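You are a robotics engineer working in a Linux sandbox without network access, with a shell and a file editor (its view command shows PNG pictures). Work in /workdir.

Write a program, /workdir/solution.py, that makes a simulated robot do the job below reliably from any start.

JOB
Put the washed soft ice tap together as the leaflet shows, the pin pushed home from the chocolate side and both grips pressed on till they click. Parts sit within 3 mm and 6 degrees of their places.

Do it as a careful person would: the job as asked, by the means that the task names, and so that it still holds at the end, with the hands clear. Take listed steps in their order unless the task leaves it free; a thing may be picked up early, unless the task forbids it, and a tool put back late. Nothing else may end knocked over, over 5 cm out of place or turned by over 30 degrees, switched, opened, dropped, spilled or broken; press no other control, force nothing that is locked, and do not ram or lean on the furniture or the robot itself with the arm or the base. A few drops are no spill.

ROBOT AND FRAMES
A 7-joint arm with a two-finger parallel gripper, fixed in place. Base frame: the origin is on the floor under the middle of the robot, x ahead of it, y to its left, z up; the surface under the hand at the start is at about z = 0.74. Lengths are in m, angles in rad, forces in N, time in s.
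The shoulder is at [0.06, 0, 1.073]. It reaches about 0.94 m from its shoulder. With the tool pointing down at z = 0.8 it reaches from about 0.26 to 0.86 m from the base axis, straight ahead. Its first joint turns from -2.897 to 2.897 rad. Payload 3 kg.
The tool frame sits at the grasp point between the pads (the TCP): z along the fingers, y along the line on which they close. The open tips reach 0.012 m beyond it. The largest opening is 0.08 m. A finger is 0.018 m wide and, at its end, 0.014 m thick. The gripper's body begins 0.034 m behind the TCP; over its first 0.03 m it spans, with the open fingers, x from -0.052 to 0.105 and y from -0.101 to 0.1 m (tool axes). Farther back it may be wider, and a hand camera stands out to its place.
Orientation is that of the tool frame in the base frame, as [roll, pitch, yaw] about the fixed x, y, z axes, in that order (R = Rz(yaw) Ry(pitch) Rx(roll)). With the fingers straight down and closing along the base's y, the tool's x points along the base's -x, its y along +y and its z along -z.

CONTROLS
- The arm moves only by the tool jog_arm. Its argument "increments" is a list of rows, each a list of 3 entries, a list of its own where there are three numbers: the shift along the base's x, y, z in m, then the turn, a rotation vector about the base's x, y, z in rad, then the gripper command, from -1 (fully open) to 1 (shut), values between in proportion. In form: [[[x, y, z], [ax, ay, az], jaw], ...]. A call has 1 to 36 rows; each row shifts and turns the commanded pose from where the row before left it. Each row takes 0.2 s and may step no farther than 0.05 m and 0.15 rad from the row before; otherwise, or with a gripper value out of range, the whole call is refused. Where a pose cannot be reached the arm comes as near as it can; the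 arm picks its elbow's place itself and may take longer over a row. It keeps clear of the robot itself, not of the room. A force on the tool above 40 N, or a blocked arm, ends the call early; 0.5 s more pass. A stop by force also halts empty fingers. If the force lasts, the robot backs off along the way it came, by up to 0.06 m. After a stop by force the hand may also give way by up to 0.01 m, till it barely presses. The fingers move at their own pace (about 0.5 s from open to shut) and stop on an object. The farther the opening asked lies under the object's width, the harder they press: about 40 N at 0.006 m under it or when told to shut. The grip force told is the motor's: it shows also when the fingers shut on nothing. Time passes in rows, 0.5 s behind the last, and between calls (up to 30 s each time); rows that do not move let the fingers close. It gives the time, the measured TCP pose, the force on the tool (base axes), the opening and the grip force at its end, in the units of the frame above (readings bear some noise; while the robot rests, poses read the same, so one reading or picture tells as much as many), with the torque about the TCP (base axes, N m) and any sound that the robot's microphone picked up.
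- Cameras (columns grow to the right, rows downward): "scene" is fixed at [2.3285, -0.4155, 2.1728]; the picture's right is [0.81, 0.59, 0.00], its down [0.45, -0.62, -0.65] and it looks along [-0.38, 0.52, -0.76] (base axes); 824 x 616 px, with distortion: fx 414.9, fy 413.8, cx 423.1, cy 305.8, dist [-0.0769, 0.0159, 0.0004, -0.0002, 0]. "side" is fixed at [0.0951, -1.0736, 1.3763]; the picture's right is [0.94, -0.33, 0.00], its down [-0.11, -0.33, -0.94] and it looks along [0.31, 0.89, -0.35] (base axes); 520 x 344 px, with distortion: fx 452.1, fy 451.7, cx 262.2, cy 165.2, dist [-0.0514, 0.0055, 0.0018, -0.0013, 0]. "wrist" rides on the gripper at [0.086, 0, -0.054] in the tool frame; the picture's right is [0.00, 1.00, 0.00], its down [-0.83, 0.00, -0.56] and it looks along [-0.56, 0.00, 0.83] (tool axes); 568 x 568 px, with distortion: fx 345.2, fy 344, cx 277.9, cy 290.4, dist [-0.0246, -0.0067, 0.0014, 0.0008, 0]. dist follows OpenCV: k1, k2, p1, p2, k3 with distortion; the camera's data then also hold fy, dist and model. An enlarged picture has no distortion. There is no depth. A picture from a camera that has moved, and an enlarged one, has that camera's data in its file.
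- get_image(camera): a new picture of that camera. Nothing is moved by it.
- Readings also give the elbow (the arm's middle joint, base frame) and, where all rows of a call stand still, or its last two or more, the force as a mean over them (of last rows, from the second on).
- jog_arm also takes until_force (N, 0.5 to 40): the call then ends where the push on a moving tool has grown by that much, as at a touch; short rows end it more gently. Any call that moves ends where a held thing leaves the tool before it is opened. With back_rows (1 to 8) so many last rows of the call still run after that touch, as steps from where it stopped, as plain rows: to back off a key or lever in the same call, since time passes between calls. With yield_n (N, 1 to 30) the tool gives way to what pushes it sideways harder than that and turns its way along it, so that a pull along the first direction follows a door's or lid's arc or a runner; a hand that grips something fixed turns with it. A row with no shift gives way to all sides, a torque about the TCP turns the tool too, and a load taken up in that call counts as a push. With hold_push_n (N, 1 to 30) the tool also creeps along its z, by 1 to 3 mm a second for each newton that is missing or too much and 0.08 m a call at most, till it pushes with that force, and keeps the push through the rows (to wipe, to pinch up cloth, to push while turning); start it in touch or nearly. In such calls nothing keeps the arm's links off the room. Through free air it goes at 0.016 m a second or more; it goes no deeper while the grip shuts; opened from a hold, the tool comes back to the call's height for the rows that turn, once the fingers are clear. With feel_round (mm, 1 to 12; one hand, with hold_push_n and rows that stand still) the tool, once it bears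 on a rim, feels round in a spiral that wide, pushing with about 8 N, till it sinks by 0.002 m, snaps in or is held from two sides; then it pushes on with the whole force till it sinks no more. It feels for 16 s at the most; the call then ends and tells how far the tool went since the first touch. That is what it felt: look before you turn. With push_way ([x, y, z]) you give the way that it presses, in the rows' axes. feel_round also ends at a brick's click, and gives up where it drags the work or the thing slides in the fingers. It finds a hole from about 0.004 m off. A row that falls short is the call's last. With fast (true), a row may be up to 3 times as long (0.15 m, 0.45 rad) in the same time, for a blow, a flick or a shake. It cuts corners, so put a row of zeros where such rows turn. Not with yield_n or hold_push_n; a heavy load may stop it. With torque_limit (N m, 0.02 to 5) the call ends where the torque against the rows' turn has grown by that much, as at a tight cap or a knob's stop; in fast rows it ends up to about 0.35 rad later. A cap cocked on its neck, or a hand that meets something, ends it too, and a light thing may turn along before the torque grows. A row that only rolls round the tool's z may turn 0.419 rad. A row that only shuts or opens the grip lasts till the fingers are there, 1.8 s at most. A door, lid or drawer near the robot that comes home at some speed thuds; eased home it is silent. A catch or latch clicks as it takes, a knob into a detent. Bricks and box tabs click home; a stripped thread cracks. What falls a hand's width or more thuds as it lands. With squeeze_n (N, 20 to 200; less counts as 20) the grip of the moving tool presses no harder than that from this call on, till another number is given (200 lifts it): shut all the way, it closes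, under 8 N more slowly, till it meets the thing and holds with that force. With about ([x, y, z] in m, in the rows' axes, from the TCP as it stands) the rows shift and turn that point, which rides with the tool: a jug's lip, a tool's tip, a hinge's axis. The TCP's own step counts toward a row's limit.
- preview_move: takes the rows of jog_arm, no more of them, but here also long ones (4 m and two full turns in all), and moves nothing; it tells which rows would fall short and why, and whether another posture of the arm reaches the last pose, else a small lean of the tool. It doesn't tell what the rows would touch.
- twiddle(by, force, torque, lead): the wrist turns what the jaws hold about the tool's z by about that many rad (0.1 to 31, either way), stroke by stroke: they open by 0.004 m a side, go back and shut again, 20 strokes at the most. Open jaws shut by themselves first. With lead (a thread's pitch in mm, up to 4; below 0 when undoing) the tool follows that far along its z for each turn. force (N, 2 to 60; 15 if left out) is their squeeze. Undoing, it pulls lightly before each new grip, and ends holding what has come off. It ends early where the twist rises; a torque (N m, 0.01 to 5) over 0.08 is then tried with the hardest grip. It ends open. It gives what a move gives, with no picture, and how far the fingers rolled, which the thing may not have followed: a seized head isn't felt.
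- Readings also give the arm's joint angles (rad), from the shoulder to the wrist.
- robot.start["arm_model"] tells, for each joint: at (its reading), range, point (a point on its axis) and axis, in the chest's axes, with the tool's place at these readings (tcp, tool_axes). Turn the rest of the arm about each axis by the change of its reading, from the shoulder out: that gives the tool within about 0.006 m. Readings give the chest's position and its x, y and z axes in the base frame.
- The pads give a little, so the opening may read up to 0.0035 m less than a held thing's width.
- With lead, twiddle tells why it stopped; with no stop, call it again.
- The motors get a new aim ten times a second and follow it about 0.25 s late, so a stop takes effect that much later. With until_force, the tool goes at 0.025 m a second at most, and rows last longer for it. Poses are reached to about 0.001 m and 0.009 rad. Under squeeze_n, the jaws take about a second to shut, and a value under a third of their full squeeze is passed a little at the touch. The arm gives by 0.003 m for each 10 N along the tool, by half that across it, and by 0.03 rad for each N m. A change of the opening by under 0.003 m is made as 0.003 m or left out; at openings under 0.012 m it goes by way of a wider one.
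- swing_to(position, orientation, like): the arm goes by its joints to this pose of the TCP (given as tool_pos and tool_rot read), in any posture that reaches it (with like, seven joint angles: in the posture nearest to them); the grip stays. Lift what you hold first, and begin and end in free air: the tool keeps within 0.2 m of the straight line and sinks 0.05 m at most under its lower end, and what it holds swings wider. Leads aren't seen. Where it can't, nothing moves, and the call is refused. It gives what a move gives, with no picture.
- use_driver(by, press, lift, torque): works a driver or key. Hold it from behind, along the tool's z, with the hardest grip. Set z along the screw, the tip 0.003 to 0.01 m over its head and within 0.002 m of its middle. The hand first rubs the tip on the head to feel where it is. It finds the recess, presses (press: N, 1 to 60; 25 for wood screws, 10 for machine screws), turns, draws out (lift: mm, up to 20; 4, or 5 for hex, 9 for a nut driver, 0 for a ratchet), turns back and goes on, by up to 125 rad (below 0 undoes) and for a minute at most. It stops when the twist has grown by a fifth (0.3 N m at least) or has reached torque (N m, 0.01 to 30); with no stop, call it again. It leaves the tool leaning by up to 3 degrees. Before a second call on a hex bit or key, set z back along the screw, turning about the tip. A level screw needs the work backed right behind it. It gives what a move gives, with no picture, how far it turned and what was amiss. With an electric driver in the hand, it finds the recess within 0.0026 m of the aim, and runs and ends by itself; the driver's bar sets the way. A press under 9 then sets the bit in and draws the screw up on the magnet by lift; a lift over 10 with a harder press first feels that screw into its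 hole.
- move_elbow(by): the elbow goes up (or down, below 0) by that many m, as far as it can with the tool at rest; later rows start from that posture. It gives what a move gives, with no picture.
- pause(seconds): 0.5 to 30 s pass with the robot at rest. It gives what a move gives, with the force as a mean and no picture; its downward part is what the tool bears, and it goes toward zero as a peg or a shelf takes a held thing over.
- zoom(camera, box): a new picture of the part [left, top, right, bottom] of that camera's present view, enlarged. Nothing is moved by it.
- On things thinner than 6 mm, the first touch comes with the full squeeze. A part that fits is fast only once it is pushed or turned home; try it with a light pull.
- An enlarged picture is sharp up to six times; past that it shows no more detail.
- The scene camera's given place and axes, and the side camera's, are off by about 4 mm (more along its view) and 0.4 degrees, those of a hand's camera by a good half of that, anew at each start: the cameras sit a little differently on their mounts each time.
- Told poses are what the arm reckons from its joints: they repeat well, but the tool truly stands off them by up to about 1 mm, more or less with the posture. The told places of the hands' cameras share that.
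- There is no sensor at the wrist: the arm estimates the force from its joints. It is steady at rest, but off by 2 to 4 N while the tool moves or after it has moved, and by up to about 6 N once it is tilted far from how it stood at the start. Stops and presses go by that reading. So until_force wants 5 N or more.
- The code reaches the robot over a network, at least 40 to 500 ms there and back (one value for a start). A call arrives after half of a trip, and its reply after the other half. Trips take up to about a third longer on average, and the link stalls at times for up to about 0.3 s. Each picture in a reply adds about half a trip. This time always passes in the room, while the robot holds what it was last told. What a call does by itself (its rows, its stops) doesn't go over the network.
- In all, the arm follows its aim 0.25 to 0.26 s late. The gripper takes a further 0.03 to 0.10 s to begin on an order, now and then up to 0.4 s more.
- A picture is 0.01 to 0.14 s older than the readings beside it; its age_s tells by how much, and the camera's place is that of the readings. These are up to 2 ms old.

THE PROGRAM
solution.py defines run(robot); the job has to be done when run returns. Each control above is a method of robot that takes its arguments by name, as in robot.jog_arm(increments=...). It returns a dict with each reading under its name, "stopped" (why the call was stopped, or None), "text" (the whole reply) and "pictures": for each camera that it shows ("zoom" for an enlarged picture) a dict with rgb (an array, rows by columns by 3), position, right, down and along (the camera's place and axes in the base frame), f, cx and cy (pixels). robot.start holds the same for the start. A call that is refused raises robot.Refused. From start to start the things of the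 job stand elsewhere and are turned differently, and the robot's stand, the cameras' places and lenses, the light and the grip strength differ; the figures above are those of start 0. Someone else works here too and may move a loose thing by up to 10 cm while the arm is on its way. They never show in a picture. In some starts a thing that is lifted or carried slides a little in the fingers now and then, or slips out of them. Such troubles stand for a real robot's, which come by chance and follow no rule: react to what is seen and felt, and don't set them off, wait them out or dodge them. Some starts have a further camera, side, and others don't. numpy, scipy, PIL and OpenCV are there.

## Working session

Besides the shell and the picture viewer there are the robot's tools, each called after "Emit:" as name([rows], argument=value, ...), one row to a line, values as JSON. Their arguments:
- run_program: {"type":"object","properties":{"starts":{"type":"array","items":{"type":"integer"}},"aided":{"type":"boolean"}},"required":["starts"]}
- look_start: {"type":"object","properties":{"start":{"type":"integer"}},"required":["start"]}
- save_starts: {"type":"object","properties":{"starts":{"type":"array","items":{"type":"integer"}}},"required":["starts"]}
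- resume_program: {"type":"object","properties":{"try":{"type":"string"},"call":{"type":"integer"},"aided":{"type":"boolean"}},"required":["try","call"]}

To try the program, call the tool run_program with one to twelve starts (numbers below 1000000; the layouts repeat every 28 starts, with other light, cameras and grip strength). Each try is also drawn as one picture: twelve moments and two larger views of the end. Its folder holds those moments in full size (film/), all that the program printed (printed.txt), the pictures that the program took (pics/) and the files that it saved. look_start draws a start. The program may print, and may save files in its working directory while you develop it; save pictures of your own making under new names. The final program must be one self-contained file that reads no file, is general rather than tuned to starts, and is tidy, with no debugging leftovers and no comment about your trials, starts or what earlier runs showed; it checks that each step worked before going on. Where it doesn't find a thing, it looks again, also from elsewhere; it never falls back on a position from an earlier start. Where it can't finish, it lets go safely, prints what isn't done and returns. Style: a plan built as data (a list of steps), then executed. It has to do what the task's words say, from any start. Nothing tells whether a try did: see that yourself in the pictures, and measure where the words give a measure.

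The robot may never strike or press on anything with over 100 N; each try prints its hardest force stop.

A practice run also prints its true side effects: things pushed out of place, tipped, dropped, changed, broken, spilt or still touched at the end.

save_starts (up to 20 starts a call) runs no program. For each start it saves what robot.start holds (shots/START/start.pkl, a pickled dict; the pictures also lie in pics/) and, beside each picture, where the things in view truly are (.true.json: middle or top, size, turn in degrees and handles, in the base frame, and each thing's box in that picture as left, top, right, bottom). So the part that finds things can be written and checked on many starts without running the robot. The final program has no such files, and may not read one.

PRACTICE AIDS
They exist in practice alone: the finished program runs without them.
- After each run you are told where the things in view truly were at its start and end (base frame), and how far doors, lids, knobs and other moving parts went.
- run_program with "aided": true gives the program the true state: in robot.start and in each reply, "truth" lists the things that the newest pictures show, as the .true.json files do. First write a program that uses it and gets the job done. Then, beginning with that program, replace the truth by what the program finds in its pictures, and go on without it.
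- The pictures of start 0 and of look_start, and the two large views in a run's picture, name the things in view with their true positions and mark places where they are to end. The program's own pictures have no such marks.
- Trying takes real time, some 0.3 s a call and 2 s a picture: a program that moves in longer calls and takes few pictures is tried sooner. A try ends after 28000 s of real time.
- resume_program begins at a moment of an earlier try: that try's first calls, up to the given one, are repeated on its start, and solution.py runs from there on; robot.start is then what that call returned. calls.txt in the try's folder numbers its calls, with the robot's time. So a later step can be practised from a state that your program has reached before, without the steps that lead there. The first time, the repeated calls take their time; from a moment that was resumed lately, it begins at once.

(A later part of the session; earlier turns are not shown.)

```bash
cd /workdir && grep -v "^   [0-9]" runs/022_start18/log.txt | awk '/^PICK press a grip onto the choc/{f=1} f' | cut -c1-140 | head -75; grep -B3 "left the tool" runs/022_start18/log.txt runs/022_start11/log.txt | grep "   [0-9]" | cut -c20-140
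```

```text
PICK press a grip onto the chocolate lever cpu60
GRASP grasp z[ 0.26  0.   -0.97] p[-1.  0. 19.] c0.0 reach z[-0.05  0.25 -0.97] c0.1 o40 cpu60
  fit grasp q0.90 at[182.8 719.2 763.1] tilt0 d[ 0.1 -0.  -0.1][-0.2 -0.  -0. ] true[ 0.2 -0.2  0.9]
  fit check_hold q0.89 at[182.4 719.  809.2] tilt0 d[-0.1  0.4  0.4][ 0.  -0.1  0. ] true[ 0.6 -0.   0.8]
  fit check_hold q0.88 at[182.4 719.2 809.2] tilt0 d[-0.1  0.5  0.3][-0.  -0.1  0. ] true[ 0.6 -0.2  0.8]
PUT press a grip onto the chocolate lever cpu60
TROUBLE in put: a move was stopped: the held thing left the tool; the commanded pose is now the measured one
RECOVER cpu61
SURVEY cpu61
MEASURE_BLOCK cpu66
FIND_PARTS cpu70
EXAMINE grip [257. 635. 751.] cpu72
  fit recognise q0.95 at[256.7 634.2 752.3] tilt85 d[-0.1 -1.1  0.6][-4.9 -1.5 -1.8] true[ 0.3  0.8 -0.3]
  fit recognise q0.95 at[257.1 634.6 751.5] tilt87 d[ 0.3 -0.7 -0.1][-6.6 -1.8 -2.6] true[-0.1  0.4  0.5]
PICK press a grip onto the chocolate lever cpu73
GRASP grasp z[ 0.87  0.   -0.5 ] p[-8.  0. 22.] c0.9 reach z[ 0.28 -0.38 -0.88] c0.7 o40 cpu73
  fit grasp q0.90 at[257.1 634.3 751.5] tilt87 d[-0.  -0.3 -0. ][-0.1  0.   0.4] true[-0.1  0.7  0.5]
  fit check_hold q0.20 at[257.2 634.  795.8] tilt87 d[-0.1  0.2  0. ][0.2 0.1 0. ] true[-0.2  2.  -8.8]
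  fit check_hold q0.45 at[258.5 635.1 786.1] tilt75 d[ 1.2  1.3 -9.7][11.2  4.   1.9] true[-1.5  0.9  0.9]
PUT press a grip onto the chocolate lever cpu73
  fit check_hold q0.40 at[403.  722.1 952.7] tilt0 d[ 0.1  0.  -0.5][-0.3  0.1 -0. ] true[-1.  -0.1  0.3]
  fit check_hold q0.57 at[406.5 730.6 955.1] tilt14 d[3.5 8.6 2. ][13.  -5.5 -0. ] true[-4.5 -8.6 -2.1]
INSERT press a grip onto the chocolate lever 0.0 0.032 cpu74
  fit check_block q0.92 at[409.1 687.8 799.5] tilt0 d[0.3 0.5 0.4][-0.  -0.   0.4] true[-1.1 -0.8  0.5]
  miss -> [-0.5  0.2 -0. ]
PRESS press a grip onto the chocolate lever 0.0 cpu75
  press -> -12.7
IS_HOME press a grip onto the chocolate lever cpu75
  fit check_block q0.89 at[409.  687.2 799.2] tilt0 d[-0.1 -0.5 -0.2][-0.  -0.  -0.3] true[-1.  -0.2  0.8]
  fit is_home q0.37 at[403.6 721.9 924. ] tilt1 d[ 0.6 -0.1  5.6][-0.4  0.3 -0. ] true[ 40.4 -37.9  -4. ]
  fit check_block q0.82 at[408.9 687.7 799.3] tilt0 d[-0.1  0.5  0.1][ 0.  -0.  -0.1] true[-0.9 -0.7  0.7]
  fit is_home q0.28 at[403.  722.5 926.4] tilt2 d[ 0.  -0.1  7.9][ 1.  -1.2 -0. ] true[ 41.  -38.5  -6.4]
  fit check_block q0.93 at[408.9 687.5 799.2] tilt0 d[-0.  -0.2 -0.1][ 0.  -0.   0.1] true[-0.9 -0.5  0.8]
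  fit is_home q0.22 at[402.8 722.5 923.9] tilt4 d[-0.1  0.2  5.5][ 2.3 -2.6 -0. ] true[ 41.2 -38.5  -3.9]
TROUBLE in is_home: the grip isn't in its seat
RECOVER cpu76
SURVEY cpu76
MEASURE_BLOCK cpu81
FIND_PARTS cpu85
EXAMINE grip [297. 587. 751.] cpu87
  fit recognise q0.50 at[293.6 588.8 751.1] tilt90 d[-3.2  1.5 -0.1][-10.1   7.  112.3] true[0.4 0.2 3.9]
  fit recognise q0.50 at[295.3 589.4 754.1] tilt79 d[-1.5  2.1  2.9][ 0.4 -0.6 15.7] true[-1.3 -0.4  0.9]
EXAMINE grip [449. 803. 761.] cpu88
  fit recognise q0.27 at[451.1 824.8 760.6] tilt89 d[-3.7  0.5 -1.8][-90.5   3.6  -3.5] true[  -7.1 -140.8  159.4]
EXAMINE grip [153. 347. 761.] cpu89
  fit recognise q0.39 at[145.5 337.6 760.9] tilt91 d[-4.3  2.3  9.7][  0.5  11.9 -95.7] true[148.5 251.4  -5.9]
LOOK_ABOUT 0.5 cpu89
EXAMINE grip [297. 587. 752.] cpu92
  fit recognise q0.51 at[297.4 584.8 751.8] tilt175 d[ 3.6 -2.6 -0.6][-175.8   -1.4   -5.1] true[-3.4  4.2  3.2]
  fit recognise q0.45 at[294.5 589.  753.9] tilt79 d[0.6 1.6 1.5][  1.3 114.6 137.8] true[-0.5  0.   1.1]
EXAMINE grip [365. 691. 751.] cpu94
  fit recognise q0.46 at[365.3 698.  751.4] tilt81 d[0.5 0.6 0.2][ 0.7  0.  -1.5] true[ -71.3 -109.     3.6]
  fit recognise q0.29 at[353.6 693.4 760.8] tilt89 d[-14.2  -3.9   9.9][  -0.2    1.  -175.7] true[ -59.6 -104.4   -5.8]
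EXAMINE grip [ 93. 355. 761.] cpu95
  fit recognise q0.49 at[ 95.8 361.3 751.9] tilt100 d[-3.   0.   0.6][-22.  -22.  176.9] true[198.2 227.7   3.1]
  fit recognise q0.31 at[ 94.  363.7 763.5] tilt95 d[10.2 -9.6  2.6][-3.4  3.4  4.1] true[200.  225.3  -8.5]
LOOK_ABOUT 1.0 cpu97
EXAMINE grip [293. 587. 752.] cpu99
  fit recognise q0.62 at[299.2 578.  762.8] tilt175 d[ 3.4 -6.3 10.4][-175.    -0.3   -2.6] true[-5.2 11.  -7.8]
  fit recognise q0.47 at[297.4 588.8 750.7] tilt101 d[ 1.6  1.5 -1.7][  57.7 -100.5  -83.3] true[-3.4  0.2  4.3]
EXAMINE grip [141. 271. 761.] cpu101
  fit recognise q0.37 at[138.6 261.9 751.5] tilt101 d[ 0.8 -0.4  0.3][ -1.7 -23.   94.8] true[155.4 327.1   3.5]
EXAMINE grip [881. 423. 751.] cpu101
  fit recognise q0.53 at[898.7 433.3 751.6] tilt81 d[26.9 21.9  0.1][  18.9  -22.  -171. ] true[-454.7  250.7  168.4]
  fit recognise q0.35 at[896.4 431.8 752.4] tilt79 d[-2.4 -0.5  1.1][-0.9 -0.5  6.3] true[-452.4  252.2  167.6]
PICK press a grip onto the chocolate lever cpu102
TROUBLE in pick: no grip is to be seen
RECOVER cpu102
SURVEY cpu102
MEASURE_BLOCK cpu108
FIND_PARTS cpu112
EXAMINE grip [297. 587. 751.] cpu113
  fit recognise q0.50 at[294.1 590.2 751.3] tilt100 d[-2.7 -0.2  0.2][-14.6   3.5 168.5] true[-0.1 -1.2  3.7]
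  fit recognise q0.51 at[295.3 589.5 754.4] tilt79 d[1.5 2.  3.3][  1.  -11.1  22.6] true[-1.3 -0.5  0.6]
EXAMINE grip [449. 803. 761.] cpu115
g.txt-  fit check_hold q0.89 at[182.4 719.  809.2] tilt0 d[-0.1  0.4  0.4][ 0.  -0.1  0. ] true[ 0.6 -0.   0.8]
g.txt:   226 497s swing 0  p[211.8 728.8 835.7] F[ 0.2 -1.   1.2] w0.0 g28 the held thing left the tool; the commanded po
g.txt-   265 573s jog_a 24 {'until_force': 32} p[394.2 702.  927.9] F[-1.  -1.7  5.2] w21.1 g40  
g.txt-   266 574s jog_a 1  p[394.2 701.9 927.9] F[-1.3 -1.8  3.7] w21.1 g40  
g.txt:   267 575s jog_a 15 {'until_force': 32} p[393.4 701.5 921.4] F[-2.  -1.   0.3] w0.0 g32 stopped in row 6: the held
g.txt-  fit check_hold q0.94 at[498.  441.5 833.8] tilt0 d[ 0.2 -0.3 -0.3][-0.2  0.1 -0. ] true[-0.   0.5  0.2]
g.txt-   95 210s swing 0  p[486.1 453.4 900.1] F[-0.1  2.  -0.7] w13.7 g24  
g.txt:   96 211s swing 0  p[484.6 469.7 908.3] F[0.  2.2 0. ] w0.0 g18 the held thing left the tool; the commanded pose i
```

```bash
cd /workdir; ls; wc -l src/*.py
```

```text
__pycache__
base.py
base2.py
build.sh
corr0.pkl
dev.py
dimfit.py
ed.py
mont.py
pics
res.pkl
runs
shots
solution.py
src
start0
summ.py
summ.txt
t1.py
t10.py
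t11.py
t12.py
t13.py
t14.py
t15.py
t16.py
t17.py
t18.py
t19.py
t2.py
t20.py
t21.py
t22.py
t23.py
t24.py
t25.py
t26.py
t27.py
t28.py
t29.py
t3.py
t30.py
t4.py
t5.py
t6.py
t7.py
t8.py
t9.py
tail_data.py
tail_dev.py
tail_phys.py
tail_spy.py
tail_t.py
v
viz.py
   180 src/a_geom.py
   159 src/b_model.py
   136 src/c_parts.py
   240 src/d_fit.py
    76 src/d_search.py
   143 src/d_spot.py
   111 src/e_arm.py
   119 src/f_room.py
   312 src/g_scene.py
   157 src/h_grasp.py
    67 src/i_plan.py
   406 src/j_work.py
  2106 total
```

```bash
cd /workdir; cat src/j_work.py
```

```text
# ---------------------------------------------------------------- doing the steps


@dataclass(frozen=True, eq=False)
class Goal:
    """Poses to bring a part to by a straight run, at a price: in its seat, so far short of home, or on the table."""
    ends: np.ndarray
    run: np.ndarray
    price: float
    short: float = None


LEVER_LAYS = (([np.eye(4)], 3), ([spin(Y, 10), spin(Y, -10)], 3.5), ([spin(Y, 92), spin(Y, -92), spin(X, 94)], 6))
LAYS = {  # attitudes in which a part may be set down, with their price
    VALVE: (([spin(X, 90)], 3),),
    VANILLA: LEVER_LAYS,
    CHOCOLATE: LEVER_LAYS,
    PIN: (([spin(X, 92)], 3),),
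    GRIP: (([np.eye(4)], 3), ([spin(X, 88)], 3.5), ([spin(X, 103)], 4), ([spin(X, 180)], 7))}
ASIDES = np.array([(0, 0), (1, 0), (-1, 0), (0, 1), (0, -1), (2, 0), (-2, 0), (0, 2), (0, -2)])


def is_square(kind, tool):
    """Whether this hold is true enough for the seat: a lever's flanks have to lie on the pads."""
    return kind.turned or float(abs(tool[0, 1])) > 0.9


def seat_goals(step, block):
    """The goals in a step's seat, for this pose of the block."""
    home, way = block @ step.home, block[:3, :3] @ step.way
    return [Goal(spun(step.kind, shift(step.clearance * Z - short * way) @ home), (step.lead - short) * way,
                 (short > 0) + short / 0.06, short) for short in step.rests]


class Fitter:
    """Carries out the steps of the plan, by what it sees and feels."""

    def __init__(self, robot):
        self.arm = Arm(robot)
        self.scene, self.kinematics = Scene(self.arm), self.arm.kinematics
        self.stale, self.neared = True, False
        self.spoilt, self.fetched, self.pressed = set(), [], set()

    def carry_out(self, step):
        self.spoilt, troubles = set(), 0
        for _ in range(30):
            try:
                if self.advance(step):
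                    return
            except Trouble as trouble:
                print(f"{step.words}: {trouble}")
                self.recover()
                troubles += 1
                if troubles > 6:
                    break
        raise Trouble("it wouldn't work")

    def advance(self, step):
        """Do the next thing that the step calls for; tell whether it is done."""
        if self.stale:
            self.scene.take_stock()
            self.stale = False
        elif isinstance(step, Nearing):
            return self.neared or self.draw_near(step)
        elif self.scene.held:
            self.put(step)
        elif step not in self.scene.seated:
            self.pick(step)
        elif self.is_home(step) and (step in self.pressed or not step.clicks):
            return True
        else:
            self.push(step)
        return False

    def recover(self):
        """Note what the fingers still hold, and get the hand up and away."""
        arm, scene = self.arm, self.scene
        if scene.held and abs(arm.width - scene.held.width) > 3 * MM:
            scene.held = None
        self.stale = True
        with suppress(Trouble):
            self.rise()

    def rise(self):
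        arm, scene = self.arm, self.scene
        if scene.the(BLOCK) and arm.tool[2, 3] < scene.table + 0.25:
            scene.wary = False
            scene.look_over(scene.bearing(arm.tool[:3, 3]))

    def awkwardness(self, block):
        """The price of bringing levers and pin home, each in one go, with the block at this pose."""
        things, total = placed([Thing(BLOCK, block), *self.scene.loose(LEAFLET)]), 0
        for step in FITTINGS:
            if step.kind in (*LEVERS, PIN):
                obstacles, goal, limit = Obstacles(self.scene.table, things), seat_goals(step, block)[0], 8
                for grasp in grasps(step.kind):
                    if grasp.cost < limit - 0.3 and is_square(step.kind, grasp.tool):
                        reach = reach_to_put(self.kinematics, obstacles, goal.ends, goal.run, grasp, limit - grasp.cost)
                        limit = grasp.cost + reach.cost if reach else limit
                total += limit
            things.append((step.kind.shape, block @ step.home))
        return total

    def handier_place(self, step):
        """A pose for the block that makes the work much easier and crowds nothing, or None."""
        scene, block = self.scene, self.scene.the(BLOCK)
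        best, limit = None, self.awkwardness(block.at) - 3
        cloud = scene.obstacles(block).cloud
        for side, share in itertools.product((0, -0.6, 0.6), (0, -1, 1, -0.5, 0.5)):
            way = -step.distance * heading(scene.bearing(block.middle) + side)
            target = nudge(block.at, np.r_[way, share * np.radians(step.degrees) * Z])
            gap = min(BLOCK.shape.distance(apply(inverse(at), cloud)).min() for at in between(block.at, target, 4))
            price = 0.2 * abs(share) + 0.25 * max(3 - gap / MM, 0)
            price += self.awkwardness(target) if price < limit else 0
            if price < limit:
                best, limit = target, price
        return best

    def draw_near(self, step):
        """If it is worth while, take the block by its middle lug and slide it to a handier place."""
        arm, scene, block = self.arm, self.scene, self.scene.the(BLOCK)
        target, tools, opening = self.handier_place(step), block.at @ LUG_HOLDS, LUG_WIDTH + 6 * MM
        reach = target is not None and best_reach(
            self.kinematics, scene.obstacles(), [(opening, tools, None), (opening, backed(tools, STANDOFF), None)],
            prices=100 * LUG_HOLDS[:, 2, 3])
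        if not reach:
            return True
        hold = inverse(block.at) @ reach.tool
        arm.jaws(opening)
        scene.travel(reach.entry, reach.joints)
        scene.check_block(scene.view(apply(block.at, 85 * MM * Z), 90 * MM))
        if not self.close_on(block.at @ hold, LUG_WIDTH, 2.5 * MM):
            self.let_go(opening)
            raise Trouble("the fingers missed the block")
        self.neared = True
        arm.jog(target @ hold, 2 * MM)
        arm.jog(arm.tool)
        moved = arm.tool @ inverse(hold)
        scene.note(BLOCK, frame(Z, moved[:3, 1], np.r_[moved[:2, 3], scene.table]))
        self.let_go(opening)
        scene.measure_block()
        return True

    def seat(self, step):
        """The part's pose at home and its way there, in the base frame."""
        block = self.scene.the(BLOCK).at
        return block @ step.home, block[:3, :3] @ step.way

    def table_goals(self, step, part=None):
        """The ways to set a part down at a free place, but for the one in which it lies there already."""
        scene, shape = self.scene, step.kind.shape
        place, home = scene.free_place(part), self.seat(step)[0]
        fitted = pose(turn((scene.bearing(place) - scene.bearing(home[:3, 3])) * Z) @ home[:3, :3])
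        for faces, price in LAYS[step.kind]:
            if part and part in self.fetched and min(angle(face[2, :3], part.at[2, :3]) for face in faces) < 0.3:
                continue
            ends = []
            for face, yaw in itertools.product(faces, (0, -45, 45, -90, 90)):
                if abs(face[2, 2]) < 0.5 and step.kind is not PIN:
                    bearing = scene.bearing(place) + np.pi - np.arctan2(face[1, 2], face[0, 2])
                else:
                    bearing = np.arctan2(*(fitted @ inverse(face))[[1, 0], 0])
                end = spin(Z, yaw + np.degrees(bearing)) @ face
                end[:3, 3] = place - apply(end, shape.middle) * (1, 1, 0) - apply(end, shape.corners)[:, 2].min() * Z
                if yaw == 0 or abs(face[2, 2]) < 0.99 or not step.kind.turned:
                    ends.append(spun(step.kind, end))
            yield Goal(np.vstack(ends), -30 * MM * Z, price)

    def pick(self, step):
        """Take up the part that is easiest to bring to the seat, be it by way of a free place."""
        scene, best, limit = self.scene, None, np.inf
        if not scene.loose(step.kind):
            raise Trouble(f"no {step.kind.name} is to be seen")
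        for skew in (0, 18, 35):
            for part in scene.loose(step.kind):
                obstacles = scene.obstacles(part)
                for goal in seat_goals(step, scene.the(BLOCK).at) * (skew == 0) + [*self.table_goals(step, part)]:
                    holds = [grasp for grasp in grasps(step.kind) if grasp not in self.spoilt
                             and (goal.short is None or is_square(step.kind, grasp.tool))]
                    price = goal.price + skew / 10
                    move = plan_move(self.kinematics, obstacles, part, holds, goal.ends, goal.run, limit - price, skew)
                    if move:
                        best, limit = (part, *move[:2]), price + sum(item.cost for item in move)
        if best is None:
            raise Trouble(f"the {step.kind.name} can't be taken where it lies")
        self.grasp(*best)
        if not self.arm.jog(shift(LIFT * Z) @ self.arm.aim, 4 * MM, until_force=15):
            raise Trouble(f"the {step.kind.name} didn't come up")
        self.check_hold()

    def grasp(self, part, grasp, reach):
        """Make sure that the part is still there, and close the fingers on it."""
        arm, scene, shape = self.arm, self.scene, part.kind.shape
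        self.spoilt.add(grasp)
        arm.jaws(reach.opening)
        scene.travel(reach.entry, reach.joints)
        view = scene.view(part.middle, shape.radius + 5 * MM)
        at, quality = best_fit([view], shape, [part.at], (3, 2, 1.2, 0.7, 0.4), spring((1.5, 1.5, 0.5), (1, 1, 2)),
                               blockers=scene.others(part))
        if quality < 0.45:
            scene.forget(part)
            raise Trouble(f"the {part.kind.name} is no longer where it was")
        tool = at @ inverse(part.at) @ reach.tool
        scene.forget(part)
        if not self.close_on(tool, grasp.width, (8 if reach.askew else 2.5) * MM):
            self.let_go(reach.opening)
            raise Trouble(f"the fingers missed the {part.kind.name}")
        error = (inverse(arm.tool) @ tool)[:3, 3] * (1, 0, 1)
        scene.held = Hold(part.kind, shift(error) @ inverse(grasp.tool), arm.width,
                          is_square(part.kind, grasp.tool) and not reach.askew)
        self.spoilt.remove(grasp)

    def close_on(self, tool, width, excess):
        """Feel the way to a pose and shut the fingers; tell whether they hold a thing of this width or a little more."""
        arm = self.arm
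        if arm.jog(backed(tool, 30 * MM), 4 * MM, until_force=10):
            arm.jog(tool, 1.5 * MM, until_force=8)
        if np.linalg.norm(difference(tool, arm.tool)[:3]) > 3 * MM:
            return False
        arm.jaws(0)
        return -2.5 * MM < arm.width + MM - width < excess

    def ease(self, way):
        """Take the load off an arm that is being held back from its aim along this way."""
        lag = difference(self.arm.aim, self.arm.tool)[:3] @ way
        if lag > 1.5 * MM:
            self.arm.jog(shift((0.5 * MM - lag) * way) @ self.arm.aim)

    def let_go(self, opening):
        """Open the fingers and draw them back."""
        self.arm.jaws(opening)
        self.scene.held = None
        self.arm.jog(backed(self.arm.aim, RETREAT), 5 * MM)

    def check_hold(self):
        """See how the part sits in the fingers, in which it may have slid."""
        arm, hold = self.arm, self.scene.held
        if abs(arm.width - hold.width) > 3 * MM:
            raise Trouble(f"the {hold.kind.name} has slipped out of the fingers")
        shape, tool = hold.kind.shape, arm.tool
        view = self.scene.view(apply(tool @ hold.at, shape.middle), shape.radius + 8 * MM, of_load=True)
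        droop = 0.7 + np.linalg.norm(apply(hold.at, shape.middle)) / (20 * MM)
        at, quality = best_fit([view], shape, [tool @ hold.at], (3, 2, 1.2, 0.7, 0.4),
                               spring((0.6, 0.3, 0.6), (0.3, droop, 0.3), tool[:3, :3]), tool[:3, 3])
        slides = [tool @ shift(np.array([x, 0, z]) * MM) @ spin(Y, pitch) @ hold.at
                  for pitch in (0, -8, 8, -18, 18) for x, z in ((0, 0), (0, 5), (5, 0), (-5, 0))]
        slid, better = best_fit([view], shape, slides, (4, 3, 2, 1.2, 0.7, 0.4),
                                spring((4, 0.3, 4), (0.3, 8, 0.3), tool[:3, :3]), tool[:3, 3], enough=0.85)
        hold.at = inverse(tool) @ (slid if better > quality + 0.1 else at)

    def put(self, step, seat=True):
        """Bring the held part to its seat or, where the hold doesn't allow that, set it down."""
        scene, hold = self.scene, self.scene.held
        grasp, obstacles = Grasp(inverse(hold.at), hold.width + MM, 0), scene.obstacles()
        goals = seat_goals(step, scene.the(BLOCK).at) * (seat and hold.sure) + [*self.table_goals(step)]
        options = [(goal, reach_to_put(self.kinematics, obstacles, goal.ends, goal.run, grasp, np.inf)) for goal in goals]
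        for goal, reach in sorted((pair for pair in options if pair[1]), key=lambda pair: pair[0].price + pair[1].cost):
            route = scene.route(reach.entry, reach.joints)
            if route:
                scene.follow(route)
                self.check_hold()
                if goal.short is None:
                    return self.set_down(reach.tool @ inverse(grasp.tool), reach.opening)
                return self.insert(step, goal.short, reach.opening)
        raise Trouble(f"the {hold.kind.name} can't be put anywhere as it is held")

    def set_down(self, end, opening):
        """Lower the held part till it meets the table, let go, and see how it has come to lie."""
        arm, scene, hold = self.arm, self.scene, self.scene.held
        tool = end @ inverse(hold.at)
        lowest = apply(tool, hand_corners(opening))[:, 2].min() - scene.table
        if arm.jog(shift(8 * MM * Z) @ tool, 3 * MM, until_force=8):
            arm.jog(shift(-min(lowest - MM, 6 * MM) * Z) @ tool, 0.7 * MM, until_force=6)
        if arm.tool[2, 3] - tool[2, 3] > 10 * MM:
            arm.jog(shift(30 * MM * Z) @ tool, 5 * MM)
            raise Trouble(f"the {hold.kind.name} met something above the table")
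        self.ease(-Z)
        self.let_go(opening)
        part = scene.examine(hold.kind, apply(end, hold.kind.shape.middle))
        self.stale = part is None
        self.fetched.append(part)

    def insert(self, step, short, opening):
        """Bring the held part into its seat; where it catches, try a little to the side."""
        arm, scene, hold = self.arm, self.scene, self.scene.held
        scene.check_block(scene.view(apply(scene.the(BLOCK).at, 85 * MM * Z), 90 * MM))
        home, way = self.seat(step)
        home = hold.kind.nearest(home, arm.tool @ hold.at)
        across = scene.the(BLOCK).at[:3, 1 if step.kind is PIN else 0]
        before = shift(-(step.depth + 5 * MM) * way)
        for aside in step.play * ASIDES @ [across, np.cross(across, way)]:
            end = shift(aside + step.clearance * Z) @ home @ inverse(hold.at)
            if not arm.jog(before @ end, 3 * MM, until_force=10):
                break
            end = shift(self.miss(way)) @ end
            if arm.jog(before @ end) and self.press(step, end, short) < max(short + 4 * MM, 0.3 * step.depth):
                return self.leave(step, opening)
            arm.jog(before @ end, 3 * MM)
            self.check_hold()
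        arm.jog(shift(-step.lead * way) @ end, 3 * MM)
        raise Trouble(f"the {hold.kind.name} won't go in")

    def miss(self, way):
        """By how much the arm misses its aim across this way, at the held part's leading end."""
        arm, hold = self.arm, self.scene.held
        corners = apply(hold.at, hold.kind.shape.corners)
        ahead = apply(arm.tool, corners) @ way
        lead = corners[ahead > ahead.max() - 1.5 * MM].mean(0)
        miss = apply(arm.aim, lead) - apply(arm.tool, lead)
        miss -= (miss @ way) * way
        return miss * ramp(np.linalg.norm(miss), 0.4 * MM, MM)

    def press(self, step, end, short=0.0):
        """Push the held part along its way till it stops, clicks or is far enough; tell how far it is from home."""
        arm, way = self.arm, self.seat(step)[1]
        for past in [step.over, 2.4 * step.over] if step.clicks else [-short or step.over]:
            arm.heard.clear()
            free = arm.jog(shift(past * way) @ end, MM, until_force=step.force)
            self.ease(way)
            if "snap" in arm.heard:
                self.pressed.add(step)
            if step in self.pressed or not free:
                break
        return (end[:3, 3] - arm.tool[:3, 3]) @ way

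    def leave(self, step, opening):
        """Let go of the held part in its seat."""
        arm, scene = self.arm, self.scene
        if step.clearance:
            arm.jog(shift(-0.7 * step.clearance * Z) @ arm.aim)
        part = scene.seated[step] = Thing(step.kind, arm.tool @ scene.held.at)
        scene.things.append(part)
        self.let_go(opening)

    def is_home(self, step):
        """See where the part is in its seat; tell whether that is home."""
        scene, part, shape = self.scene, self.scene.seated[step], step.kind.shape
        cloud = apply(part.at, shape.cloud)
        middle = np.median(cloud[BLOCK.shape.distance(apply(inverse(scene.the(BLOCK).at), cloud)) > 0], 0)
        views = []
        for _ in range(3):
            views.append(scene.look(middle, 80 * MM, 0.2, views, subject=[part]))
            scene.check_block(views[-1])
            home, way = self.seat(step)
            home = part.kind.nearest(home, part.at)
            short = np.clip((home[:3, 3] - part.at[:3, 3]) @ way, 0, None)
            starts = [shift(-back * way) @ home for back in (short, *np.arange(0, step.depth + 5 * MM, 5 * MM))]
            stiffness = spring(np.abs(step.way) * 4 + 0.7, (4 if step.kind in (*LEVERS, GRIP) else 1, 1, 1),
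                               scene.the(BLOCK).at[:3, :3])
            at, quality = best_fit(views, shape, starts, (3, 2, 1.2, 0.7, 0.4), stiffness, blockers=scene.others(part),
                                   enough=0.75)
            if quality > 0.55:
                part.at = at
                error = difference(part.kind.nearest(at, home), home)
                if np.linalg.norm(error[:3]) < 2.2 * MM and np.linalg.norm(error[3:]) < np.radians(4):
                    return True
                if len(views) > 1:
                    return False
        scene.forget(part)
        raise Trouble(f"the {part.kind.name} isn't in its seat")

    def push(self, step):
        """Take hold of a part that is in its seat, and bring it home, or as far toward it as that hold allows."""
        scene, part = self.scene, self.scene.seated[step]
        home, way = self.seat(step)
        home, obstacles = part.kind.nearest(home, part.at), scene.obstacles(part)
        best, limit = None, np.inf
        for short in step.rests:
            for grasp in grasps(part.kind):
                price = grasp.cost + 3 * (short > 0) + short / 0.03
                if grasp not in self.spoilt and (short == 0 or short + 10 * MM < (home - part.at)[:3, 3] @ way):
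                    reach = reach_to_take(self.kinematics, obstacles, part, grasp, limit - price, shift(-short * way) @ home)
                    if reach:
                        best, limit = (grasp, reach, short), price + reach.cost
        if best is None:
            raise Trouble(f"the {part.kind.name} can't be reached in its seat")
        grasp, reach, short = best
        self.grasp(part, grasp, reach)
        home = part.kind.nearest(home, self.arm.tool @ scene.held.at)
        self.press(step, shift(step.clearance * Z) @ home @ inverse(scene.held.at), short)
        self.leave(step, reach.opening)

    def finish(self):
        """Leave nothing in the fingers, and the hand clear of the work."""
        arm, scene = self.arm, self.scene
        with suppress(Trouble):
            if scene.held:
                self.put(next(step for step in FITTINGS if step.kind is scene.held.kind), seat=False)
        if scene.held:
            arm.jog(shift((scene.table - arm.tool[2, 3]) * Z) @ arm.aim, 2 * MM, until_force=6)
            self.let_go(arm.width + 8 * MM)
        with suppress(Trouble):
            self.rise()


def run(robot):
    fitter, undone = Fitter(robot), list(PLAN)
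    try:
        while undone:
            fitter.carry_out(undone[0])
            undone.pop(0)
    except Trouble:
        print("Not done:", "; ".join(dict.fromkeys(step.words for step in undone)))
    fitter.finish()
```

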